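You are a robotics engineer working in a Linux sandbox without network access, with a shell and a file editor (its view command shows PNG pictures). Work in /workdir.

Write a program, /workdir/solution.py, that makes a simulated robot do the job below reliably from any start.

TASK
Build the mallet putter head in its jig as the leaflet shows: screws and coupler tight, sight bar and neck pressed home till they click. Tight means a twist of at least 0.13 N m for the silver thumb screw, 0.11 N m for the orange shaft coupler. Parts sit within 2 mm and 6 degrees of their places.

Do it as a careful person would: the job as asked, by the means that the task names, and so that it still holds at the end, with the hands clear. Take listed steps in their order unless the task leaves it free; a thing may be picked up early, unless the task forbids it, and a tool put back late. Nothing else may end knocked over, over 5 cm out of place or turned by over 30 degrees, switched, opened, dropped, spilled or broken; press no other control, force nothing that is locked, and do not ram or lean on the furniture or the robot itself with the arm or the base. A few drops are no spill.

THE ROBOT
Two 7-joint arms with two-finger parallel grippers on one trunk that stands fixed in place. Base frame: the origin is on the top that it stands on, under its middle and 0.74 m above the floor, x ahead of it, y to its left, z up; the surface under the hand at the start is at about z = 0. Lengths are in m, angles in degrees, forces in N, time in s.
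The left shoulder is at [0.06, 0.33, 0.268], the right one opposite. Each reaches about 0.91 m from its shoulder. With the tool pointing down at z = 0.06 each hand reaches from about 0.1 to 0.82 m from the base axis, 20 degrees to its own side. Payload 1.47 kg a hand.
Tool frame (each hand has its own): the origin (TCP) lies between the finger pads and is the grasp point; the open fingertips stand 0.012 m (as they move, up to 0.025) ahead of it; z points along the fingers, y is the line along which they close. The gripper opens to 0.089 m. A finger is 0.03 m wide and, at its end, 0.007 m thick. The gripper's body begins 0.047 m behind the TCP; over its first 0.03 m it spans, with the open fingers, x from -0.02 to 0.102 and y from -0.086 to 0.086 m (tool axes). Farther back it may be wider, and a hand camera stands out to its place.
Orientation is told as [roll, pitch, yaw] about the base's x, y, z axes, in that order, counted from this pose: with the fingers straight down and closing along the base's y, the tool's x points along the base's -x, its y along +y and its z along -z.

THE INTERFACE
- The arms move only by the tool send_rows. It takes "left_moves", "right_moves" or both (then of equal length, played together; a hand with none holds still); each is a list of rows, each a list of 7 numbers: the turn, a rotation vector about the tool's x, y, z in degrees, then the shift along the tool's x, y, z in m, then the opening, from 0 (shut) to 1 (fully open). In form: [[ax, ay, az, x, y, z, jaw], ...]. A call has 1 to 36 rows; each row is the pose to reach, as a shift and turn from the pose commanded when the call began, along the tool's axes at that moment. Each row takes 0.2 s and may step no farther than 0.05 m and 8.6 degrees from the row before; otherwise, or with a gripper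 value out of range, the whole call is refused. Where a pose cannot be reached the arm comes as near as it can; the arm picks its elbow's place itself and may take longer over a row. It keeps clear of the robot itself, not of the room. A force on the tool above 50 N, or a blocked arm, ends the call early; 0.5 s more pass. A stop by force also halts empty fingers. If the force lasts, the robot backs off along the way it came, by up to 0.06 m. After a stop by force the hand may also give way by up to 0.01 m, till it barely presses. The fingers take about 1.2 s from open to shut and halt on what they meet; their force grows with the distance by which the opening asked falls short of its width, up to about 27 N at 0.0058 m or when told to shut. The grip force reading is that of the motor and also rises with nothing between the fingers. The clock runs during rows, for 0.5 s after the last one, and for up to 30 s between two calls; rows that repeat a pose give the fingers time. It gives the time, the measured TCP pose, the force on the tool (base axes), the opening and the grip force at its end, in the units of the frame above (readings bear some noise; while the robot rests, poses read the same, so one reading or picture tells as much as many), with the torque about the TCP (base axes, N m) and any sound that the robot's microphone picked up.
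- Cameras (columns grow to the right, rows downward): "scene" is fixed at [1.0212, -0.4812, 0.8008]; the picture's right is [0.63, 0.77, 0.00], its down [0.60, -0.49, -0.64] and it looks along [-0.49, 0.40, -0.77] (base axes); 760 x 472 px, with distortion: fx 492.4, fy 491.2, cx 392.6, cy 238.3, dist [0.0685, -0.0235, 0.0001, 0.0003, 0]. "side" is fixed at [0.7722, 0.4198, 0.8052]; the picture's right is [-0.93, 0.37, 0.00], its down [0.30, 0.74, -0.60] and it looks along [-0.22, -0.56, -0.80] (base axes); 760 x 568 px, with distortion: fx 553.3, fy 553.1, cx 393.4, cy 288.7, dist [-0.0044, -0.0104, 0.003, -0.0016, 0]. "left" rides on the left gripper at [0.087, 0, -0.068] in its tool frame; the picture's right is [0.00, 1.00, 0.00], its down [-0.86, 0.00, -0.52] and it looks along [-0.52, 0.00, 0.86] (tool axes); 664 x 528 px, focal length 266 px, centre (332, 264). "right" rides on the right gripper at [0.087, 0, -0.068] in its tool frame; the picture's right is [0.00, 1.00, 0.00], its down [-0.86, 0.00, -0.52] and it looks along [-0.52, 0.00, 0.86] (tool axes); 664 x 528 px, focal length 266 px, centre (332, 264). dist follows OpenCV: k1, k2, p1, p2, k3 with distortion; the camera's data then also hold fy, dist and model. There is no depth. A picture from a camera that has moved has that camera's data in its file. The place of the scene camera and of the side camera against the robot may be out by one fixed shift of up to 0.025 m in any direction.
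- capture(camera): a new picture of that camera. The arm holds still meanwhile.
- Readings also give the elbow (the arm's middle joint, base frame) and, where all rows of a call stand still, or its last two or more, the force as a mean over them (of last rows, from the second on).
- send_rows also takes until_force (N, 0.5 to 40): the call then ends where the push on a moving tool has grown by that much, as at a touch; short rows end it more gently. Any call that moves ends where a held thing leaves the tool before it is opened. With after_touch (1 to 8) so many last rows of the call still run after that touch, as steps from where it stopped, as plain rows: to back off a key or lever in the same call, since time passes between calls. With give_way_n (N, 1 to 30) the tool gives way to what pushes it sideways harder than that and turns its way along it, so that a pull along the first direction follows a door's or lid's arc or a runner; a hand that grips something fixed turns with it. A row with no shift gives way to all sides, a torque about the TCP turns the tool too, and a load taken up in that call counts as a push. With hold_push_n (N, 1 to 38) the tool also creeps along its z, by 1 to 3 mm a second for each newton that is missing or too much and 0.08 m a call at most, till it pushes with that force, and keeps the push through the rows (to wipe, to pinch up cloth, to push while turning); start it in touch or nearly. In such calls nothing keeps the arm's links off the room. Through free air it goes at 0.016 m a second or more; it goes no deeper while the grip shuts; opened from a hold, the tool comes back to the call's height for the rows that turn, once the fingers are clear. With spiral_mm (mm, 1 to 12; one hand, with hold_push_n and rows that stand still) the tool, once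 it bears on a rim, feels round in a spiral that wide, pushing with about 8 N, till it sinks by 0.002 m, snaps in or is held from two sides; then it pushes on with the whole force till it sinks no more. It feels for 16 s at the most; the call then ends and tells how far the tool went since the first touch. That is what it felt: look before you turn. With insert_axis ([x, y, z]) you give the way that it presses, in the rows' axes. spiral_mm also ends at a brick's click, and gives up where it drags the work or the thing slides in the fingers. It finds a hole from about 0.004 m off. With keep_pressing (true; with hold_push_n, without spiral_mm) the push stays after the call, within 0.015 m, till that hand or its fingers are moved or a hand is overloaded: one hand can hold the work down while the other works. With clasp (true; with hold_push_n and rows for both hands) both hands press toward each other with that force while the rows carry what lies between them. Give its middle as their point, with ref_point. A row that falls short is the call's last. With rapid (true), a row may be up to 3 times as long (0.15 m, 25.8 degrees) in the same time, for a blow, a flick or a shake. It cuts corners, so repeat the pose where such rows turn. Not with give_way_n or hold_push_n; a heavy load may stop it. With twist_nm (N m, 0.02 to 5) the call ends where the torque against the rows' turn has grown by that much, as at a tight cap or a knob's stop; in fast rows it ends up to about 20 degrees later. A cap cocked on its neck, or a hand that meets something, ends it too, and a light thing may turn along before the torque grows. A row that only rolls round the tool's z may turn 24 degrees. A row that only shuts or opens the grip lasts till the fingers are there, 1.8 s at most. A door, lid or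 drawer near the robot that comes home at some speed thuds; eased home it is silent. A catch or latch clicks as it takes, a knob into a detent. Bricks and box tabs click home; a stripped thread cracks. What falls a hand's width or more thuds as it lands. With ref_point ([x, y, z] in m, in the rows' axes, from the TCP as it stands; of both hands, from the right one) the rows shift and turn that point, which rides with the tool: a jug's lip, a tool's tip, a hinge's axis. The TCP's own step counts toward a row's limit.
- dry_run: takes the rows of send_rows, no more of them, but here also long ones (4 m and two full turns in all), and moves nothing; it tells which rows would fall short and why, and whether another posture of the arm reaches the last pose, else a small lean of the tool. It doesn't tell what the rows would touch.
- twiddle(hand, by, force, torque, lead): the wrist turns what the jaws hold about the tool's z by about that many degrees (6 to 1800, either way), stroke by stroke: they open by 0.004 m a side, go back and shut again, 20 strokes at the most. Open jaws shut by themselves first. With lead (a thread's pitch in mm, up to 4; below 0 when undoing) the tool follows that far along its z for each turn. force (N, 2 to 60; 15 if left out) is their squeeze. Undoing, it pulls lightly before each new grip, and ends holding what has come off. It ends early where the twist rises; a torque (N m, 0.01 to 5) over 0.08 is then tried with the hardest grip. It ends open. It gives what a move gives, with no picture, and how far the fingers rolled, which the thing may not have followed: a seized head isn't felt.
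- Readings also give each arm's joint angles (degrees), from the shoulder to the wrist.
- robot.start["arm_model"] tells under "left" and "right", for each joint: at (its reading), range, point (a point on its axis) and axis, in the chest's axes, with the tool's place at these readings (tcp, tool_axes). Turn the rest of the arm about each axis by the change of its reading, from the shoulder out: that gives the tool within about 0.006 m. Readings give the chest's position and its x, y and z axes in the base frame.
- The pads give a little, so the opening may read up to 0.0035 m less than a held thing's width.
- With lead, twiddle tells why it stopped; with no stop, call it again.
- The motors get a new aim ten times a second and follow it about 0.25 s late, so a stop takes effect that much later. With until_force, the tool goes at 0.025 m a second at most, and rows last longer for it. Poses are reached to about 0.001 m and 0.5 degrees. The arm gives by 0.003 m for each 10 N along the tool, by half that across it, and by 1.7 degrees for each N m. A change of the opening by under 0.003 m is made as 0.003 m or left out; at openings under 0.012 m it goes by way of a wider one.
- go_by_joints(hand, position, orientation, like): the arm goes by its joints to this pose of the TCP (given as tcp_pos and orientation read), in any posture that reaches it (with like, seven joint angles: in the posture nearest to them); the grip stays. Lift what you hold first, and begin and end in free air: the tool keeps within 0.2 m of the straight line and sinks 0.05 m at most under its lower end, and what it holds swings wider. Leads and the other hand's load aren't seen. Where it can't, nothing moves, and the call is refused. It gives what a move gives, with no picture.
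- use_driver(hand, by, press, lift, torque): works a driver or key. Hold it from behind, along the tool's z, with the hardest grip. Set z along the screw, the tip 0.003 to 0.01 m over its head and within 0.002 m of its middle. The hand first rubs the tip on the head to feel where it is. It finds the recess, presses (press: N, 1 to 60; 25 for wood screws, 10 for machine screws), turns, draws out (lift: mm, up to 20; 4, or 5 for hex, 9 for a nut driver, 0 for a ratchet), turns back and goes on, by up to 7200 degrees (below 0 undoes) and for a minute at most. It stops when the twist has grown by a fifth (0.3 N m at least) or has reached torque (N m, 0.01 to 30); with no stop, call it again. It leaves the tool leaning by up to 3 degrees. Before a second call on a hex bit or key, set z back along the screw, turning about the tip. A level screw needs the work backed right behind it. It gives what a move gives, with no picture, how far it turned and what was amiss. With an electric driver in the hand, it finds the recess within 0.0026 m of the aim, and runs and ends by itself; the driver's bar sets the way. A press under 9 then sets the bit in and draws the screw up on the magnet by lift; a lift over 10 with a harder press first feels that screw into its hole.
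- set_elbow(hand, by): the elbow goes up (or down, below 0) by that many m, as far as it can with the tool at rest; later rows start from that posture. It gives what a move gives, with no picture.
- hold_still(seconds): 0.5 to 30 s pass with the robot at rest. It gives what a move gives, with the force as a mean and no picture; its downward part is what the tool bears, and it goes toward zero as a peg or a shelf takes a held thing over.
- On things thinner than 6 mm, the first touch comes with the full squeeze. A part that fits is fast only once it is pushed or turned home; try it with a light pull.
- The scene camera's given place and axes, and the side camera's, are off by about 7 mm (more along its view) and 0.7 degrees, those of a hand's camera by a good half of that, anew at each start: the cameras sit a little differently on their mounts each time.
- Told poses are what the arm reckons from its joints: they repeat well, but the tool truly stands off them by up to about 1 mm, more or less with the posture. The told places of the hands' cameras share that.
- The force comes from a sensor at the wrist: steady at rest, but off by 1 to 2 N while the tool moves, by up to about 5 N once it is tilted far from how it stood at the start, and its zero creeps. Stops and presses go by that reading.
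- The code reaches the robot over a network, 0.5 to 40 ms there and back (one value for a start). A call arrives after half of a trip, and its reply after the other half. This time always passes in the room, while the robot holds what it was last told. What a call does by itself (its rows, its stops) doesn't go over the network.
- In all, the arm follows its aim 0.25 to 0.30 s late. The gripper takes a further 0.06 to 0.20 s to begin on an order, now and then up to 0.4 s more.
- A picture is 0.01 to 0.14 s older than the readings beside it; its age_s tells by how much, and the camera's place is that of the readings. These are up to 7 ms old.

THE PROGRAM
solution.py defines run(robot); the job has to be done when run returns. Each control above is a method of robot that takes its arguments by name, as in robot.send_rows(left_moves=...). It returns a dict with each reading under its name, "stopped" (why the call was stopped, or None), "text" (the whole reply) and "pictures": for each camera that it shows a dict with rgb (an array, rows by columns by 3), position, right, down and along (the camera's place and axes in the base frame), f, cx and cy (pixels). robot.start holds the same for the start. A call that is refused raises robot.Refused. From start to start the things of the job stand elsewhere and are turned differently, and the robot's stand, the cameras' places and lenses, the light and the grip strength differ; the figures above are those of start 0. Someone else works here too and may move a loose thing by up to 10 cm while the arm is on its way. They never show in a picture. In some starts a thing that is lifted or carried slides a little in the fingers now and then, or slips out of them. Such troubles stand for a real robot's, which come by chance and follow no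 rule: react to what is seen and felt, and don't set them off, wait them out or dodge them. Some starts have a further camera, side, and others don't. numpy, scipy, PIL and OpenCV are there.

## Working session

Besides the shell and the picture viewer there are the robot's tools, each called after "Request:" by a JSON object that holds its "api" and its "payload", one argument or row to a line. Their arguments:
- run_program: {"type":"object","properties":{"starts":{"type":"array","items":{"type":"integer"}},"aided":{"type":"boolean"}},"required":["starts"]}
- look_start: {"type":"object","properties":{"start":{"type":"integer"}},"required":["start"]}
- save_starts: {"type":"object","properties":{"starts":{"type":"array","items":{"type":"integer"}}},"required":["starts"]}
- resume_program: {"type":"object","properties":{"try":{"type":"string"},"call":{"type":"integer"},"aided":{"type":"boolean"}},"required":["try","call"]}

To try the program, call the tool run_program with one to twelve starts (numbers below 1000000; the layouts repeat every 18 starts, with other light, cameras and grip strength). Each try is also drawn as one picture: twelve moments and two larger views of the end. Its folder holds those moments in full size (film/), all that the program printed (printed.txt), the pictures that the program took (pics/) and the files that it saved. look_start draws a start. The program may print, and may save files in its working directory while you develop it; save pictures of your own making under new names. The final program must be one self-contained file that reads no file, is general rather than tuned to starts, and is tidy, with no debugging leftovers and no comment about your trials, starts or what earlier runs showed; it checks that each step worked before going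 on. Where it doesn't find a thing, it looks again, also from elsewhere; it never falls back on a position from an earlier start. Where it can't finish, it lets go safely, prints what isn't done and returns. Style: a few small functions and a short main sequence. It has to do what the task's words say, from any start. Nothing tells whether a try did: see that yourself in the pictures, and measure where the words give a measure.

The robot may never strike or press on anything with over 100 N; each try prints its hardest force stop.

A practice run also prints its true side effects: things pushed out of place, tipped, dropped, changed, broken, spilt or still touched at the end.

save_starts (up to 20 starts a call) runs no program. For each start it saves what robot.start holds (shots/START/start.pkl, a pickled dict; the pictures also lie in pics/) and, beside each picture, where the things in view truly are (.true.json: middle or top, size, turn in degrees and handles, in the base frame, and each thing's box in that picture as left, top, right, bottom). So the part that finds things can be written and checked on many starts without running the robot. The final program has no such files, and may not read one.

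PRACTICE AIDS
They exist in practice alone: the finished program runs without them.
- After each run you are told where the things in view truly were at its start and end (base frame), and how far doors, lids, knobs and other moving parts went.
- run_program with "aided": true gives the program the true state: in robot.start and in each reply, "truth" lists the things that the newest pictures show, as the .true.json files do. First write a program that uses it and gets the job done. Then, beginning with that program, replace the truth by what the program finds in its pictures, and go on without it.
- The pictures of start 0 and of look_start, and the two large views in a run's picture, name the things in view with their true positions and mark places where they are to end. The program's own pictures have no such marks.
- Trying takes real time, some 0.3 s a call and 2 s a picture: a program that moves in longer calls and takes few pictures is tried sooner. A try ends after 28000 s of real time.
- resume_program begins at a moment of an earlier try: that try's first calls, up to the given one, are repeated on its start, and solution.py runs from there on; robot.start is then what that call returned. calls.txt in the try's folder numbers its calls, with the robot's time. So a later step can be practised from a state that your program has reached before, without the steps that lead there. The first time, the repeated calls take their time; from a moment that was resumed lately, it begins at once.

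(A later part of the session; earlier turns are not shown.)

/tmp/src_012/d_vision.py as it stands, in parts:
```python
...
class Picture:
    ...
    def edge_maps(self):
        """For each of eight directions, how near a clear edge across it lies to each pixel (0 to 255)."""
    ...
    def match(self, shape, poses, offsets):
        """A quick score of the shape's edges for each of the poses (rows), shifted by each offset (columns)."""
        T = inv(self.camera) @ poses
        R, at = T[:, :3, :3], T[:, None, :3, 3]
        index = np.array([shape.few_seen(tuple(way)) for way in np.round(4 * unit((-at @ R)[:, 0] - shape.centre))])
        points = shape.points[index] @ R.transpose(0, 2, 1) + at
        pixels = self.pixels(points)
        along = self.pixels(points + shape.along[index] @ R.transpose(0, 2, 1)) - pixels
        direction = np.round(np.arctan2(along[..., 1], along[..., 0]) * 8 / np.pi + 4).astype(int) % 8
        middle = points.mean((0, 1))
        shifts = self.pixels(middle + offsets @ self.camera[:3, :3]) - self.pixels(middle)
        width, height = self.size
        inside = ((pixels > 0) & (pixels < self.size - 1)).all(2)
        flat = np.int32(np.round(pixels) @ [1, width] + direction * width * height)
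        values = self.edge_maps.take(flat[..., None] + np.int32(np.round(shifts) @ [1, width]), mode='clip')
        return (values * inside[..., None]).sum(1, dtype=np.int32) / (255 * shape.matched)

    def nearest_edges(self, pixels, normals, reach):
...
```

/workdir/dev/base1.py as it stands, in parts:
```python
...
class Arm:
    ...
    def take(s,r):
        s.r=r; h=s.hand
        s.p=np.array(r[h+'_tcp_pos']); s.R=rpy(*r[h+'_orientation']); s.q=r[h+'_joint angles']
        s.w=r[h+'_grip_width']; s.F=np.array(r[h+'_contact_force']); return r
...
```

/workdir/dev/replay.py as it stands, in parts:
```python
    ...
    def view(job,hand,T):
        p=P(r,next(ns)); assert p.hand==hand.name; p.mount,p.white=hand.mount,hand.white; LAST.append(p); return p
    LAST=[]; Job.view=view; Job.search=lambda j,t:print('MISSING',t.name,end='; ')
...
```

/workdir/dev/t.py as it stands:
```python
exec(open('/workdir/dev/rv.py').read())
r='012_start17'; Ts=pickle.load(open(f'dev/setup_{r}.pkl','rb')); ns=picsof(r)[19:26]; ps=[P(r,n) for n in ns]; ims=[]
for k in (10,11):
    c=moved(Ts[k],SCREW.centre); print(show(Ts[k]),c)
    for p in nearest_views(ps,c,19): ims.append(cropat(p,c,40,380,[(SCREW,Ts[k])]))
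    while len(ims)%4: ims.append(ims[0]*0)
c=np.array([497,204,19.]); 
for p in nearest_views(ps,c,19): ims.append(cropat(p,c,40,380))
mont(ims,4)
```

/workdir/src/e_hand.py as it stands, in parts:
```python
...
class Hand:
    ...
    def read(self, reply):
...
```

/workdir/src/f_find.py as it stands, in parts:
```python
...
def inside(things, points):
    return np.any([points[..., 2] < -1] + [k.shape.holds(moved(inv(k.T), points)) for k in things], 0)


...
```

```bash
cd /workdir; free -m; cat /sys/fs/cgroup/memory.max 2>/dev/null; df -h /workdir | tail -1; du -sh runs; sed -e 's/^    for name,pics in .*/    for name,pics in ():/' -e 's/LAST.append(p); //' dev/replay.py > dev/t.py; echo 'import resource; print(resource.getrusage(0).ru_maxrss//1024)' >> dev/t.py; OMP_NUM_THREADS=1 timeout 200 python3 dev/t.py 012_start4 | tail -1
```

```text
               total        used        free      shared  buff/cache   available
Mem:            3984         342        3438          13         440        3642
Swap:              0           0           0
/dev/vda        252G  4.2G   77G   6% /
2.6G	runs
012_start4: jig 1.36; weight board 1.54; crown 1.79; damper 1.80; blue 1.63; blue 1.43; gold 1.67; gold 1.45; face insert 1.19; jig 1.47; neck board 1.54; neck 1.31; ferrule 1.17; coupler 1.49; sight bar 1.13 10s; screw 1.43; screw 1.40; 474
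```

```bash
cd /workdir; python3 - <<'EOF'
def sub(f,a,b):
    s=open(f).read(); assert s.count(a)==1,(f,a,s.count(a)); open(f,'w').write(s.replace(a,b))
sub('src/d_vision.py',"""        inside = ((pixels > 0) & (pixels < self.size - 1)).all(2)
        flat = np.int32(np.round(pixels) @ [1, width] + direction * width * height)
        values = self.edge_maps.take(flat[..., None] + np.int32(np.round(shifts) @ [1, width]), mode='clip')
        return (values * inside[..., None]).sum(1, dtype=np.int32) / (255 * shape.matched)
""","""        shown = ((pixels > 0) & (pixels < self.size - 1)).all(2)
        cells = np.intp(np.round(pixels) @ [1, width] + direction * width * height)
        steps = np.intp(np.round(shifts) @ [1, width])
        sums = [self.edge_maps.take(row[keep, None] + steps, mode='clip').sum(0, dtype=np.int32)
                for row, keep in zip(cells, shown)]
        return np.array(sums) / (255 * shape.matched)
""")
EOF
time OMP_NUM_THREADS=1 timeout 200 python3 dev/t.py 012_start4 | tail -1; python3 -c "
import resource,solution; print(resource.getrusage(0).ru_maxrss//1024)"
```

```text
012_start4: jig 1.36; weight board 1.54; crown 1.79; damper 1.80; blue 1.63; blue 1.43; gold 1.67; gold 1.45; face insert 1.19; jig 1.47; neck board 1.54; neck 1.31; ferrule 1.17; coupler 1.49; sight bar 1.13; screw 1.43; screw 1.40; 309
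131
real	0m37.716s
user	0m37.654s
sys	0m0.134s
```

```bash
cd /workdir; wc -l src/*.py dev/harness.py; cat dev/build.sh; ls; nproc; free -m
```

```text
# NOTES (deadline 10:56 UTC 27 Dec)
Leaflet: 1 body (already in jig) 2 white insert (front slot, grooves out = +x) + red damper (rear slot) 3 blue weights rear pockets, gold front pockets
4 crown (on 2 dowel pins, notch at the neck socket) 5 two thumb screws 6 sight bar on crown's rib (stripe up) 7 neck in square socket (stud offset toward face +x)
8 ferrule over stud 9 coupler (KNURL DOWN, thin sleeve with bore up).
   78 src/a_head.py
  126 src/b_shape.py
   62 src/c_models.py
  106 src/c_things.py
  176 src/d_vision.py
  133 src/e_hand.py
  182 src/f_find.py
  110 src/g_grip.py
  404 src/h_job.py
   11 src/z_run.py
  104 dev/harness.py
 1492 total
#!/bin/bash
# usage: build.sh [dev/harness.py extra.py ...]   (no args = final build)
cd /workdir; cat src/[a-z]_*.py "$@" > solution.py
dev
pics
runs
shots
solution.py
src
start0
v
2
               total        used        free      shared  buff/cache   available
Mem:            3984         347        3434          13         438        3637
Swap:              0           0           0
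```

```bash
cd /workdir; cat src/a_head.py src/e_hand.py
```

```text
"""Builds the mallet putter head in its jig.

Every thing has a small solid model whose edges are fitted to the hand cameras' pictures. A part that lies on its
side or upside down is turned by passing it from hand to hand. Lengths are in mm, angles in degrees, and poses are
4 x 4 matrices in the base frame unless a name says otherwise.
"""
import collections
import contextlib
import copy
import functools
import itertools
import operator
import re

import cv2
import numpy as np
from scipy.spatial.transform import Rotation

inv, norm, first = np.linalg.inv, np.linalg.norm, operator.itemgetter(0)


class Failed(Exception):
    """A step that did not work."""


class Lost(Failed):
    """A part that is nowhere to be seen."""


# ---------------------------------------------------------------------------------------------------------- poses

def pose(at=(0, 0, 0), turn=(0, 0, 0)):
    """The pose with this origin and rotation vector."""
    T = np.eye(4)
    T[:3, :3] = cv2.Rodrigues(np.radians(np.array(turn, float)))[0]
    T[:3, 3] = at
    return T


def shift(x=0.0, y=0.0, z=0.0):
    return pose((x, y, z))


def spin(x=0.0, y=0.0, z=0.0):
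    return pose(turn=(x, y, z))


def turn_of(T):
    return Rotation.from_matrix(T[:3, :3]).as_rotvec(degrees=True)


def moved(T, points):
    return points @ T[:3, :3].T + T[:3, 3]


def placed(T, at):
    """The same orientation with its origin somewhere else."""
    T = T.copy()
    T[:3, 3] = at
    return T


def unit(v):
    return v / (norm(v, axis=-1, keepdims=True) + 1e-12)


def angle(a, b):
    return np.degrees(np.arccos(np.clip(unit(np.asarray(a, float)) @ unit(np.asarray(b, float)), -1, 1)))


def levelled(T):
    """The pose turned by the least angle that brings one of its axes upright."""
    up = max((*T[:3, :3].T, *-T[:3, :3].T), key=lambda axis: axis[2])
    return placed(pose(turn=unit(np.cross(up, Z)) * angle(up, Z)) @ T, T[:3, 3])


AS_IS, DOWN, (X, Y, Z) = np.eye(4), spin(y=180), np.eye(3)


# --------------------------------------------------------------------------------------------------------- moving

REACH = 715


def upright(at, yaw):
    """The tool's pose with the fingers straight down."""
    return pose(at, (0, 0, yaw)) @ DOWN


def lean_and_yaw(T):
    """Splits a tool's orientation into a yaw with the fingers down, followed by a lean (a rotation vector)."""
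    lean = unit(np.cross((0, 0, -1), T[:3, 2])) * angle((0, 0, -1), T[:3, 2])
    flat = pose(turn=-lean) @ T @ DOWN
    return lean, np.degrees(np.arctan2(flat[1, 0], flat[0, 0]))


def wrap(degrees, middle=0.0):
    return (degrees - middle + 180) % 360 - 180 + middle


class Hand:
    """One arm with its gripper and camera."""

    def __init__(self, robot, name):
        self.robot, self.name, self.side = robot, name, 1 if name == 'left' else -1
        self.shoulder = np.array([60, 330 * self.side, 268])
        self.mount, self.white, self.opening, self.other = MOUNT, 170, OPEN, None
        self.yaw, self.part, self.grip, self.clicked = 180 + 90 * self.side, None, None, False
        self.read(robot.start)

    def read(self, reply):
        self.reply = reply
        self.T = np.eye(4)
        self.T[:3, :3] = Rotation.from_euler('xyz', reply[f'{self.name}_orientation'], degrees=True).as_matrix()
        self.T = self.aim = placed(self.T @ DOWN, np.multiply(reply[f'{self.name}_tcp_pos'], 1000))
        self.width = reply[f'{self.name}_grip_width'] * 1000
        self.joints = reply[f'{self.name}_joint angles']
        self.clicked |= bool(re.search('heard:.*(snap|click)', reply.get('text', '')))
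        return reply

    def arm(self, T):
        """The way from the shoulder to the wrist."""
        return moved(T, np.array([0, 0, -247])) - self.shoulder

    def heading(self, T):
        """The arm's direction; the wrist's range of yaw begins and ends there."""
        return np.degrees(np.arctan2(*self.arm(T)[1::-1]))

    def can_reach(self, T):
        return 280 < norm(self.arm(T)) < REACH and abs(wrap(lean_and_yaw(T)[1] - self.heading(T) - 180)) < 160

    def is_at(self, T):
        return norm(self.T[:3, 3] - T[:3, 3]) < 4 and norm(turn_of(inv(T) @ self.T)) < 4

    def is_twisted(self):
        """Whether the arm has drifted far from its natural posture."""
        return max(abs(self.joints[0] + self.side * self.heading(self.T)), abs(self.joints[2])) > 50

    def within_reach(self, T):
        """The pose, drawn toward the shoulder if it is too far out."""
        way = self.arm(T)
        excess = max(norm(way[:2]) - np.sqrt((REACH - 3) ** 2 - way[2] ** 2), 0)
        return shift(*-excess * unit(way[:2])) @ T

    def path(self, goals, step):
        """The poses, a row apart, on straight lines through the goals, with the wrist kept inside its range."""
        lean, yaw = lean_and_yaw(self.aim)
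        last = np.r_[self.aim[:3, 3], lean, wrap(yaw, self.heading(self.T) + 180 + self.side * self.joints[6])]
        for goal in goals:
            lean, yaw = lean_and_yaw(goal)
            near = abs(wrap(yaw - last[6])) < 25
            end = np.r_[goal[:3, 3], lean, wrap(yaw, last[6] if near else self.heading(goal) + 180)]
            change = end - last
            count = int(max(norm(change[:3]), 5.6 * (norm(change[3:6]) + abs(change[6]))) / step) + 1
            for k in *range(1, count + 1), count:
                x = last + change * k / count
                yield pose(x[:3], x[3:6]) @ spin(z=x[6]) @ DOWN
            last = end

    def move(self, *goals, opening=None, step=45, **options):
        """Moves through the goals, if any, while the fingers go to the opening. Returns why it stopped early."""
        self.opening = self.opening if opening is None else min(opening, OPEN)
        poses = list(self.path(goals or [self.aim], step))
        for start in range(0, len(poses), 36):
            batch = [inv(self.aim) @ T for T in poses[start:start + 36]]
            rows = np.array([[*turn_of(T), *T[:3, 3] / 1000, self.opening / OPEN] for T in batch]).tolist()
            aim = self.aim @ batch[-1]
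            if self.read(self.robot.send_rows(**{f'{self.name}_moves': rows}, **options))['stopped']:
                break
            miss = inv(aim) @ self.T
            if norm(miss[:3, 3]) < 1:
                self.aim = aim @ pose(miss[:3, 3] / 3, turn_of(miss) / 3)
        if self.part and self.width < 1.5:
            part, self.part = self.part, None
            part.lose(self.T[:3, 3])
            part.rests = [*part.rests, *ANY_REST][:len(ANY_REST) + 9]
            raise Failed(f'the {part.name} slipped out of the fingers')
        return self.reply['stopped']

    def push(self, force, **options):
        """Presses straight down with this force."""
        down = (-self.T[2, :3]).tolist()
        self.move(*[self.aim] * 4, hold_push_n=force, **options, **({'insert_axis': down} if options else {}))

    def twiddle(self, by):
        """Runs down the thread that is between the fingers. Returns why it stopped early."""
        return self.read(self.robot.twiddle(hand=self.name, by=by, force=15, lead=0.8))['stopped']

    def wrench(self, torque):
        """Gives what lies between the open fingers one slow stroke. Returns whether the twist rose to the torque."""
        start, opening = self.aim, self.opening
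        self.move(opening=0)
        stopped = self.move(self.aim @ spin(z=45), step=8, twist_nm=torque)
        self.move(opening=opening)
        self.move(start)
        return 'torque' in (stopped or '')

    def swing(self, T):
        """Goes to a pose in free air by the joints, which brings the elbow back to its natural place."""
        heading = self.heading(T)
        like = [-self.side * heading, 0, 0, 110, 0, 70, self.side * wrap(lean_and_yaw(T)[1] - heading - 180)]
        orientation = Rotation.from_matrix((T @ DOWN)[:3, :3]).as_euler('xyz', degrees=True)
        self.read(self.robot.go_by_joints(hand=self.name, position=(T[:3, 3] / 1000).tolist(),
                                          orientation=orientation.tolist(), like=np.array(like).tolist()))

    def look(self):
        data = self.robot.capture(camera=self.name)['pictures'][self.name]
        grippers = [(self.T, gripper_boxes(round(self.width))[:-1]),
                    (self.other.T, gripper_boxes(round(self.other.width)))]
        return Picture(data, self.T, self.mount, grippers, self.white)
```

```bash
cd /workdir; cat src/h_job.py src/z_run.py dev/harness.py
```

```text
# -------------------------------------------------------------------------------------------------------- the job

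class Job:
    """The two hands and what they know of the table."""

    def __init__(self, robot):
        self.left, self.right = self.hands = Hand(robot, 'left'), Hand(robot, 'right')
        self.left.other, self.right.other = self.right, self.left
        self.things = make_things()
        self.jig, self.weight_board, self.neck_board, *self.parts = self.things
        self.troubles = Failed, robot.Refused

    def known(self, but=None):
        return [thing for thing in self.things if thing.T is not None and thing is not but]

    def hand_for(self, *places):
        """The hand that has to stretch least for these places."""
        return min(self.hands, key=lambda hand: max(norm(hand.arm(upright(at, 0))) for at in places))

    def holder(self):
        return next((hand for hand in self.hands if hand.part), None)

    # Getting about

    def clear_height(self, hand, start, goal):
        """How high the TCP has to stay between two poses for the gripper and its load to pass over everything."""
        points = np.vstack([np.zeros((1, 3))] + [thing.skin[::17] for thing in self.known()])
        line = np.linspace(start[:2, 3], goal[:2, 3], 12)
        away = norm(points[:, None, :2] - line, axis=2).min(1)
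        top = (points[:, 2] - np.interp(away, (65, 80, 130, 150), (0, 30, 30, 200))).max(initial=0)
        load = moved(inv(hand.grip.tool), hand.part.shape.corners) if hand.part else np.zeros((1, 3))
        body = np.vstack([edge_points(gripper_boxes(16)), load])
        return top + 12 - min((body @ T[2, :3]).min() for T in (start, goal))

    def way(self, hand, goal):
        """The poses that take a hand up, over and down to a goal."""
        z = self.clear_height(hand, hand.aim, goal)
        return [placed(T, (*T[:2, 3], z)) for T in (hand.aim, goal) if T[2, 3] < z - 1] + [goal]

    def travel(self, hand, goal, **options):
        if hand.move(*self.way(hand, goal), **options) or not hand.is_at(goal):
            raise Failed(f'the {hand.name} hand did not get where it was to go')

    def park(self, hand):
        """Takes a hand out of the other one's way, with the arm in its natural posture."""
        goal = upright((500, self.jig.centre[1] + hand.side * 370, 300), hand.yaw)
        if not hand.is_at(goal):
            hand.move(*self.way(hand, goal))
            if hand.is_twisted() or not hand.is_at(goal):
                hand.swing(goal)

    # Looking

    def view(self, hand, T):
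        """A picture from this pose of the tool, or from as near to it as is safe."""
        T = hand.within_reach(placed(T, (*T[:2, 3], max(T[2, 3], self.clear_height(hand, T, T)))))
        if hand.move(*self.way(hand, T), opening=None if hand.part else OPEN):
            raise Failed(f'the {hand.name} hand was stopped')
        return hand.look()

    def set_up(self):
        """Finds the jig with each hand, and on each side a board with its parts."""
        for hand in self.hands:
            hand.move(placed(hand.T, np.maximum(hand.T[:3, 3], (450, -np.inf, 330))), opening=OPEN)
            hand.swing(upright((500, hand.side * 400, 300), hand.yaw))
        sides = (self.right, self.weight_board, self.parts[:7]), (self.left, self.neck_board, self.parts[7:])
        for hand, board, parts in sides:
            self.calibrate(hand)
            pictures = self.sweep(hand, self.jig.centre[1] + hand.side * 230, hand.yaw)
            self.identify(board, pictures)
            for part in sorted(parts, key=lambda part: (part.shape.radius < 35, -norm(part.look.colour))):
                part.near = None if board.T is None else board.centre
                self.identify(part, pictures)
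            self.park(hand)
        for thing in self.things:
            if thing.T is None:
                self.search(thing)

    def calibrate(self, hand):
        """Finds the jig, and where exactly the camera sits on its hand."""
        for middle in 40, 190, -110:
            pictures = [self.view(hand, upright((x, middle + hand.side * y, 250), hand.yaw))
                        for x, y in ((470, 110), (580, 0))]
            hand.white = pictures[0].table_colour()
            hand.mount = max((calibrate_by_fingers(p) for p in pictures), key=first)[1]
            for picture in pictures:
                picture.mount, picture.white = hand.mount, hand.white
            score, T = find(self.jig, pictures, [])
            if score > 1:
                pictures += [self.view(hand, upright((T[0, 3] + x, T[1, 3] + hand.side * y, 130), hand.yaw))
                             for x, y in ((60, -70), (-50, -70), (-50, 30), (60, 30))]
                hand.mount, self.jig.T = calibrate_by_jig(hand.mount, T, pictures)
                return
        raise Failed('the jig is not in sight')

    def sweep(self, hand, y, yaw):
        """Pictures from a zigzag over a stretch of the table, with the known things taken out of the search."""
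        pictures = [self.view(hand, upright((620 - 150 * (k % 2), y + hand.side * 60 * (k - 3), 130), yaw))
                    for k in range(7)]
        for picture, thing in itertools.product(pictures, self.known()):
            picture.explain(thing)
        return pictures

    def identify(self, thing, pictures):
        score, T = find(thing, pictures, self.known())
        if score > 0.95:
            thing.T = T
            for picture in pictures:
                picture.explain(thing)

    def search(self, thing):
        """Looks for a thing where it was last, then on both sides of the jig, then all again from another side."""
        middle = self.jig.centre
        last = middle if thing.near is None else thing.near
        nearest = self.hand_for((*last[:2], 0))
        stretches = [(nearest, np.clip(last[1], -450, 450))]
        stretches += [(hand, middle[1] + hand.side * 230) for hand in (nearest, nearest.other)]
        for turn, (hand, y) in itertools.product((0, 90), stretches):
            self.park(hand.other)
            self.identify(thing, self.sweep(hand, y, hand.yaw - hand.side * turn))
            if thing.T is not None:
                return

    def look_closely(self, hand, part, yaw):
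        """Measures a part from three sides."""
        around = upright(part.centre + (0, 0, 55), yaw)
        pictures = [self.view(hand, around @ shift(x, y)) for x, y in ((-70, 45), (-70, -45), (0, 0))]
        score, T = locate(part, [part.centre], pictures, self.known(part), 10)
        if score < 0.8:
            part.lose(part.centre)
            raise Failed(f'the {part.name} is no longer where it was')
        if np.radians(norm(turn_of(levelled(T) @ inv(T)))) * part.shape.radius < 1.2:
            T = levelled(T @ pose(part.shape.centre)) @ pose(-part.shape.centre)
        part.T = right_way_up(part.shape, T, pictures) if part.shape in (INSERT, DAMPER) else T

    def look_at_load(self, hand, views):
        """The pose of a hand's part in its tool's frame, from pictures relative to that tool."""
        if abs(hand.width - hand.grip.width) > 4:
            hand.grip = hand.grip._replace(final=False)
            raise Failed(f'the {hand.part.name} has shifted in the fingers')
        score, T = in_fingers(hand.part, inv(hand.grip.tool), views)
        return T if score > 0.6 else inv(hand.grip.tool)

    # Taking

    def close_on(self, hand, part, T, grip):
        """Brings the open fingers round a part with the pose T and shuts them."""
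        tool = T @ grip.tool
        hand.move(tool, until_force=5)
        part.lose(tool[:3, 3])
        if norm(hand.T[:3, 3] - tool[:3, 3]) < 2.5:
            hand.move(opening=0)
            if -4 < hand.width - grip.width < 1.5:
                miss = inv(tool) @ hand.T
                hand.part, hand.grip = part, grip._replace(tool=grip.tool @ shift(miss[0, 3], 0, miss[2, 3]))
                return
        hand.move(opening=grip.opening)
        raise Failed(f'the fingers missed the {part.name}')

    def pick_up(self, part):
        """Picks a part up where it lies. Returns the hand, and the other hand's grip if it has to be turned."""
        hand = self.hand_for(part.centre, part.seat[:3, 3])
        if not hand.can_reach(upright(part.centre, 180)):
            hand = hand.other
        self.park(hand.other)
        _, T, grip, _ = choose_grip(hand, part, self.known(part))
        self.look_closely(hand, part, lean_and_yaw(T @ grip.tool)[1] if grip else hand.yaw)
        _, T, grip, second = choose_grip(hand, part, self.known(part))
        if not grip:
            raise Failed(f'there is no room to take hold of the {part.name}')
        self.travel(hand, T @ grip.tool @ shift(z=-25), opening=grip.opening)
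        self.close_on(hand, part, T, grip)
        part.home = part.jammed = False
        hand.move(shift(z=20) @ hand.aim, step=10)
        return hand, second

    def let_go(self, hand):
        """Opens the fingers and draws them back; the part stays where it is."""
        hand.part.T, hand.part = hand.T @ inv(hand.grip.tool), None
        hand.move(opening=hand.grip.opening)
        hand.move(hand.aim @ shift(z=-40), step=15)

    def put_aside(self, hand):
        """Puts the part in a hand down, level, where there is room all round it."""
        self.park(hand.other)
        hands = self.hands if hand.grip.final else [hand]
        places = np.array([at for at in grid(np.arange(460, 661, 15), span(600, 15), [90])
                           if all(norm(h.arm(upright(at, 0))) < REACH - 25 for h in hands)])[:, :2]
        taken = np.vstack([thing.skin[::17, :2] for thing in self.known()])
        free = np.array([norm(taken - at, axis=1).min() for at in places])
        room_needed = hand.part.shape.radius + 45
        at = places[np.argmax(np.minimum(free, room_needed) - norm(places - hand.T[:2, 3], axis=1) / 30)]
        T = levelled(hand.aim @ inv(hand.grip.tool))
        load = moved(T, hand.part.shape.corners)
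        tool = shift(*at - load[:, :2].mean(0), -load[:, 2].min()) @ T @ hand.grip.tool
        self.travel(hand, shift(z=12) @ tool)
        hand.move(shift(z=-3) @ tool, until_force=2.5)
        self.let_go(hand)

    def meeting(self, giver, between):
        """The giver's pose over the jig for passing a part to a hand that has this pose in the giver's frame."""
        across, choices = unit(between[:3, 2] - Z) * giver.side, []
        for roll in range(0, 360, 30):
            T = spin(y=roll) @ pose(turn=unit(np.cross(across, Y) + (1e-6, 0, 0)) * angle(across, Y))
            tools = (giver, T), (giver.other, T @ between)
            over = shift(*self.jig.centre)
            height = max(self.clear_height(hand, over @ tool, over @ tool) - tool[2, 3] for hand, tool in tools)
            at = shift(max(self.jig.centre[0], 500), self.jig.centre[1], max(height + 30, 150))
            cost = sum(awkward(hand, at @ tool) + 10 * (1 + tool[2, 2]) ** 2 for hand, tool in tools) + height / 50
            choices.append((cost, at @ T))
        return min(choices, key=first)[1]

    def hand_over(self, giver, symmetry, grip):
        """Passes the part to the other hand, which takes it by its top."""
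        taker, part, views = giver.other, giver.part, []
        self.travel(giver, self.meeting(giver, inv(giver.grip.tool) @ symmetry @ grip.tool))
        tool = giver.T @ inv(giver.grip.tool) @ symmetry @ grip.tool
        self.travel(taker, tool @ shift(z=-90), opening=OPEN)
        for x, y, z in (20, 40, -55), (20, -40, -55), (0, 0, -30):
            taker.move(tool @ shift(x, y, z))
            views.append(taker.look().relative_to(giver.T))
        giver.move()
        T = giver.T @ self.look_at_load(giver, views) @ symmetry
        taker.move(T @ grip.tool @ shift(z=-20), opening=grip.opening)
        self.close_on(taker, part, T, grip)
        self.let_go(giver)
        part.T = None
        giver.move(giver.aim @ shift(z=-50))
        self.park(giver)
        if taker.is_twisted():
            self.park(taker)
        return taker

    def fetch(self, part):
        """Returns the hand that holds the part ready to go in."""
        for _ in range(4):
            hand, second = (self.holder(), None) if self.holder() else self.pick_up(part)
            if second:
                hand = self.hand_over(hand, *second)
            if hand.grip.final and self.place_for(hand, part, hand.grip)[0] is not None:
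                return hand
            self.put_aside(hand)
        raise Failed(f'the {part.name} cannot be turned upright')

    # Putting in

    def place_for(self, hand, part, grip):
        """Which of its like poses a part held by this grip is to have, and how far the fingers have to stop short."""
        points, boxes = surroundings(self.known(part), part.seat[:3, 3]), gripper_boxes(grip.opening, grip.width)
        best = np.inf, None, None
        for symmetry in [s for s in part.symmetries if s[2, 2] > 0]:
            tool = part.seat @ symmetry @ grip.tool
            cost = sum(awkward(hand, shift(z=part.rim + 8) @ tool @ spin(z=z)) for z in (0, 60 * bool(part.torque)))
            for short in range(int(part.rim)) if cost < best[0] else ():
                if room(boxes, shift(z=short) @ tool, points) > 0.9:
                    best = min(best, (cost + short, symmetry, short), key=first)
                    break
        return best[1:]

    def line_up(self, hand):
        """Holds the part just over its seat. Returns the tool's pose with the part home, and the height to let go."""
        part, base = hand.part, hand.part.base
        over = shift(z=part.rim + 10) @ part.seat @ self.place_for(hand, part, hand.grip)[0] @ hand.grip.tool
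        pictures = [self.view(hand, over @ shift(x, y)) for x, y in ((-60, 40), (-60, -40), (0, 0))]
        others = [(thing.shape, thing.T) for thing in self.known(base)]
        T, _ = refine(base.shape, base.T, pictures, others, (2, 2, 1, 0.1, 0.1, 2))
        base.T = levelled(placed(T, (*T[:2, 3], base.T[2, 3])))
        T = self.look_at_load(hand, [pictures[-1].relative_to(hand.T)])
        slide = hand.grip.tool @ T
        if norm(moved(slide, part.shape.centre) - part.shape.centre) > 2.2 or norm(turn_of(slide)) > 8:
            hand.grip = hand.grip._replace(tool=inv(T))
        symmetry, short = self.place_for(hand, part, hand.grip)
        if symmetry is None:
            raise Failed(f'there is no room to put the {part.name} in')
        tool = part.seat @ symmetry @ hand.grip.tool
        self.travel(hand, shift(z=part.rim + 4) @ tool)
        return tool, short

    def put_in(self, hand):
        """Lowers the part into its seat, feeling for the opening if it meets the rim, and fastens it."""
        part = hand.part
        tool, short = self.line_up(hand)
        limit, hand.clicked = tool[2, 3] + max(short, part.catch) + 1.8, False
        hand.move(shift(z=short) @ tool, until_force=4)
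        if hand.T[2, 3] > limit:
            hand.push(8, spiral_mm=4)
        if hand.T[2, 3] > max(limit, tool[2, 3] + part.rim - 7):
            raise Failed(f'the {part.name} did not go in')
        if part.torque:
            part.T, hand.part = part.seat, None
            self.tighten(hand, part, tool, hand.grip.opening)
        else:
            for force in (22, 30, 38) if part.catch else ():
                if not hand.clicked:
                    hand.push(force)
            part.home = hand.clicked if part.catch else not short and hand.T[2, 3] < limit
            self.let_go(hand)

    def tighten(self, hand, part, tool, opening):
        """Runs the held thread down and tightens it with strokes that may slip, then proves it with a lighter one."""
        hand.push(3)
        for count, by in enumerate((360, 720, 720, 720, 720)):
            stopped = hand.twiddle(by)
            hand.move(tool @ shift(z=2.5), opening=opening + 2)
            if stopped or count > 2:
                part.home = any(hand.wrench(factor * part.torque) for factor in (1.6, 1.6, 1.6, 1.05))
            if part.home:
                return hand.move(hand.aim @ shift(z=-40), step=15)
        raise Failed(f'the {part.name} did not get tight')

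    def tighten_again(self, hand, part):
        grip = grips(part, 0, 0)[0]
        symmetry, _ = self.place_for(hand, part, grip)
        if symmetry is None:
            raise Failed(f'the {part.name} is out of reach')
        tool = part.seat @ symmetry @ grip.tool
        self.travel(hand, shift(z=35) @ tool, opening=grip.opening)
        hand.move(shift(z=max(part.height - 2, 0)) @ tool, until_force=5)
        hand.move(opening=0)
        self.tighten(hand, part, tool, grip.opening)

    def press_down(self, hand, part):
        """Presses on a part with the shut fingers, and feels whether it is down."""
        corners = part.shape.corners
        at = moved(part.seat, corners[corners[:, 2] == part.shape.high[2]].mean(0)) + fingertip(0) * Z
        points = surroundings(self.known(part), at)
        tool = min((upright(at, yaw) for yaw in range(0, 360, 15)),
                   key=lambda T: awkward(hand, T) - 10 * room(gripper_boxes(0), shift(z=1.5) @ T, points))
        self.travel(hand, shift(z=part.height + 8) @ tool, opening=0)
        hand.clicked = False
        hand.move(shift(z=-2) @ tool, until_force=4)
        for force in 10, 22, 30, 38:
            if not hand.clicked and (part.catch or hand.T[2, 3] > at[2] + 1.3):
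                hand.push(force)
        part.home = hand.clicked or hand.T[2, 3] < at[2] + 1.3
        hand.move(shift(z=40) @ hand.aim, step=15)
        if not part.home:
            part.jammed = not part.catch
            raise Failed(f'the {part.name} does not go down')

    def check(self, hand, part):
        """Looks whether a part is in its seat, and how high."""
        over = upright(part.seat[:3, 3] + (part.shape.high[2] + 45) * Z, wrap(lean_and_yaw(hand.aim)[1], 180))
        if not hand.can_reach(over):
            over = upright(over[:3, 3], hand.yaw)
        pictures = [self.view(hand, over @ shift(x, y)) for x, y in ((-30, 45), (-30, -45), (10, 0))]
        score, part.T = max((fit(part, shift(z=z) @ part.seat, pictures, self.known(part), spread=(1, 1, 3, 2, 2, 2))
                             for z in range(0, int(part.rim) + 1, 3)), key=first)
        part.home &= part.height < 4
        if score < 0.55 or part.height == np.inf:
            part.home = False
            part.lose(part.centre)
            raise Failed(f'the {part.name} is not in its seat')

    # The steps

    def recover(self, part, regrip):
        """Takes both hands away after a failure, and finds the part again if it is lost."""
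        for hand in self.hands:
            if hand.T[2, 3] < 280:
                hand.move(hand.T @ shift(z=-45), step=15)
        for hand in self.hands:
            self.park(hand)
            if hand.part and regrip:
                hand.grip = hand.grip._replace(final=False)

    def step(self, part):
        """Brings a part home from wherever it is."""
        if part.T is None and not self.holder():
            self.search(part)
            if part.T is None:
                raise Lost(f'the {part.name} cannot be found')
        if part.height == np.inf or part.jammed:
            hand = self.fetch(part)
            self.put_in(hand)
        else:
            hand = self.hand_for(part.seat[:3, 3])
            self.park(hand.other)
        if not (part.home and part.catch):
            self.check(hand, part)
        if not part.home:
            (self.tighten_again if part.torque else self.press_down)(hand, part)
        part.T = part.seat

    def assemble(self, part):
        for attempt in range(9):
            try:
                if attempt:
                    self.recover(part, regrip=attempt % 3 == 0)
                return self.step(part)
            except self.troubles as trouble:
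                if attempt == 8 or isinstance(trouble, Lost):
                    raise

    def leave(self):
        """Puts down what is still held and takes both hands clear."""
        with contextlib.suppress(*self.troubles):
            if self.holder():
                self.put_aside(self.holder())
        for hand in self.hands if self.jig.T is not None else ():
            with contextlib.suppress(*self.troubles):
                self.park(hand)


def run(robot):
    job = Job(robot)
    try:
        job.set_up()
        for part in job.parts:
            job.assemble(part)
    except job.troubles as trouble:
        print(f'Stopped, as {trouble}. Not done:', ', '.join(part.name for part in job.parts if not part.home))
    job.leave()


# ---- dev harness
import pickle,time,os,traceback,sys
np.set_printoptions(precision=1,suppress=True,linewidth=200)
RESUME=None; LIMIT=3900; MAXFAIL=5; FAILS=[]
class Spy:
    def __init__(s,robot,n=0): s.r,s.start,s.n,s.log,s.t,s.Refused=robot,robot.start,n,open('log.txt','w',buffering=1),0,robot.Refused
    def __getattr__(s,name):
        def call(**k):
            if time.time()-T0>LIMIT or len(FAILS)>MAXFAIL: note('END by limit'); raise SystemExit('dev limit')
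            try: r=getattr(s.r,name)(**k)
            except s.Refused as e:
                s.n+=1; print(f'  {s.n} REFUSED {name} {e}',file=s.log); raise
            s.n+=1; s.t=r.get('t',s.t); s.last=r
            if name!='capture':
                h=k.get('hand') or ('left' if 'left_moves' in k else 'right')
                opts={a:b for a,b in k.items() if not a.endswith('_moves') and a not in('hand','position','orientation','like','insert_axis')}
                extra=[l for l in r['text'].split('\n') if not l.startswith(('t:','left_','right_','chest','left joints','right joints'))]
                print(f"  {s.n} t={s.t} {name} {h[0]} {opts or ''} p={np.array(r[h+'_tcp_pos'])*1e3} o={np.array(r[h+'_orientation'])} F={np.array(r[h+'_contact_force'])} M={r[h+'_torque']} w={r[h+'_grip_width']*1e3:.1f}/{r[h+'_grasp_force']} j={np.int32(r[h+'_joint angles'])}",*extra,r['stopped'] and name=='twiddle' and 'STOPPED='+r['stopped'] or '',file=s.log)
            return r
        return call
SPY=None; META={}
def note(*a): print(f'[{SPY.n}]',*a,file=SPY.log)
def show(T): return 'None' if T is None else f"{T[:3,3]} tilt {angle(T[:3,2],(0,0,1)):.1f} yaw {np.degrees(np.arctan2(T[1,0],T[0,0])):.1f}"
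def hook(owner,name,after=None,before=None,error=None):
    f=owner[name] if isinstance(owner,dict) else getattr(owner,name)
    def g(*a,**k):
        if before: before(*a,**k)
        try: r=f(*a,**k)
        except Exception as e:
            if error: error(e,*a,**k)
            raise
        if after: after(r,*a,**k)
        return r
    owner.__setitem__(name,g) if isinstance(owner,dict) else setattr(owner,name,g)
def caller(): 
    f=sys._getframe(3)
    while f.f_code.co_name.startswith('<') or f.f_code.co_name=='g': f=f.f_back
    return f.f_code.co_name
def on_look(p,h):
    p.n=SPY.n; raw=SPY.last['pictures'][h.name]
    cv2.imwrite(f'p{SPY.n}.png',raw['rgb'][:,:,::-1])
    META[SPY.n]=dict(hand=h.name,tool=p.tool,mount=p.mount,grippers=p.grippers,white=p.white,f=raw['f'],cx=raw['cx'],cy=raw['cy'],state=state(JOB),truth=SPY.last.get('truth'))
    pickle.dump(META[SPY.n],open(f'p{SPY.n}.pkl','wb'))
def state(job):
    ix=lambda p:None if p is None else job.things.index(p)
    return dict(T=[t.T for t in job.things],flags=[{k:getattr(t,k) for k in('near','home','jammed','rests') if hasattr(t,k)} for t in job.things],hands=[dict(mount=h.mount,white=h.white,opening=h.opening,part=ix(h.part),grip=h.grip and tuple(h.grip),aim=h.aim) for h in job.hands])
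def checkpoint(job,tag):
    pickle.dump(state(job),open(f'ck{SPY.n}.pkl','wb')); note('CHECKPOINT',tag,f't {SPY.t} real {time.time()-T0:.0f} cpu {time.process_time():.0f}')
def restore(job,f):
    s=pickle.load(open(f,'rb'))
    for t,T,fl in zip(job.things,s['T'],s['flags']): t.T=T; t.__dict__.update(fl)
    for h,d in zip(job.hands,s['hands']):
        h.__dict__.update(d); h.part=None if d['part'] is None else job.things[d['part']]; h.grip=d['grip'] and Grip(*d['grip'])
def gdesc(g): return g and f"w{g.width:g}+{g.opening-g.width:g} tilt{angle(g.tool[:3,2],(0,0,-1)):.0f} at{g.tool[:3,3]} final={g.final}"
G=globals()
hook(Hand,'look',on_look)
hook(G,'find',lambda r,t,*a:note('find',t.name,f'{r[0]:.2f}',show(r[1])))
hook(G,'choose_grip',lambda r,h,p,t:note('grip',p.name,h.name,f'{r[0]:.1f}',gdesc(r[2]),'->',r[3] and gdesc(r[3][1])))
def on_refine(r,shape,T,*a,**k):
    c=caller()
    if c not in('fit','calibrate_by_fingers'): note('refine in',c,f'share {share(r[1]):.2f} n={len(r[1])} moved',moved(r[0],shape.centre)-moved(T,shape.centre),turn_of(r[0]@inv(T)),show(r[0]))
hook(G,'refine',on_refine)
def on_locate(r,t,*a):
    if caller()!='find': note('locate',t.name,f'{r[0]:.2f}',show(r[1]),'moved',r[1] is not None and t.T is not None and moved(r[1],t.shape.centre)-t.centre)
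hook(G,'locate',on_locate)
def on_fit(r,t,T,*a,**k):
    if caller()=='check': FITS.append(r)
FITS=[]
hook(G,'fit',on_fit)
def on_check(r,j,h,p):
    if FITS:
        s,T=max(FITS,key=first); note('check',p.name,f'{s:.2f}',(inv(p.seat)@T)[:3,3],turn_of(inv(p.seat)@T),'home',p.home); FITS.clear()
hook(Job,'check',on_check,error=on_check)
hook(G,'right_way_up',lambda r,s,T,p:note('way up',show(r)))
hook(G,'in_fingers',lambda r,p,T,v:note('in_fingers',p.name,f'{r[0]:.2f} slid',moved(r[1],p.shape.centre)-moved(T,p.shape.centre),turn_of(r[1]@inv(T))))
hook(Hand,'wrench',lambda r,h,t:note(f'wrench {t:.3f}',r))
hook(Job,'line_up',lambda r,j,h:note('tool',r[0][:3,3],'short',r[1]))
hook(Job,'press_down',lambda r,j,h,p:note('pressed',p.name,'top at',(p.seat[2,3]+p.shape.high[2]+fingertip(0)).round(1)))
hook(Job,'assemble',lambda r,j,p:checkpoint(j,'placed '+p.name))
hook(Job,'set_up',lambda r,j:checkpoint(j,'setup'))
hook(Job,'pick_up',lambda r,j,p:checkpoint(j,'picked '+p.name))
hook(Job,'fetch',lambda r,j,p:checkpoint(j,'fetched '+p.name))
hook(G,'calibrate_by_jig',lambda r,m,T,p:note('calibrated',(inv(m)@r[0])[:3,3],turn_of(inv(m)@r[0]).round(2).tolist(),show(r[1])))
hook(Job,'put_aside',lambda r,j,h:note('PUT ASIDE'))
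def on_fail(e,j,p):
    FAILS.append(e); note('FAILED',repr(e)); print(f'[{SPY.n}] t={SPY.t}',str(e)[:90])
    if not isinstance(e,j.troubles): traceback.print_exc(file=SPY.log)
hook(Job,'step',error=on_fail); hook(Job,'recover',lambda r,j,*a,**k:checkpoint(j,'recovered'),error=lambda e,j,p,**k:on_fail(e,j,p))
def on_job(r,job,robot):
    global JOB
    JOB=job
    if RESUME:
        restore(job,f'/workdir/runs/{RESUME[0]}/ck{RESUME[1]}.pkl'); job.set_up=lambda:None
        f=job.assemble; job.assemble=lambda p:None if p.home else f(p)
hook(Job,'__init__',on_job)
real_run=run
def run(robot):
    global SPY,T0
    T0=time.time(); SPY=Spy(robot,RESUME[1] if RESUME else 0)
    try: real_run(SPY)
    except SystemExit as e: print(e)
    import resource; note('END',[p.name for p in JOB.parts if not p.home],f'real {time.time()-T0:.0f} rss',resource.getrusage(0).ru_maxrss//1024)
```

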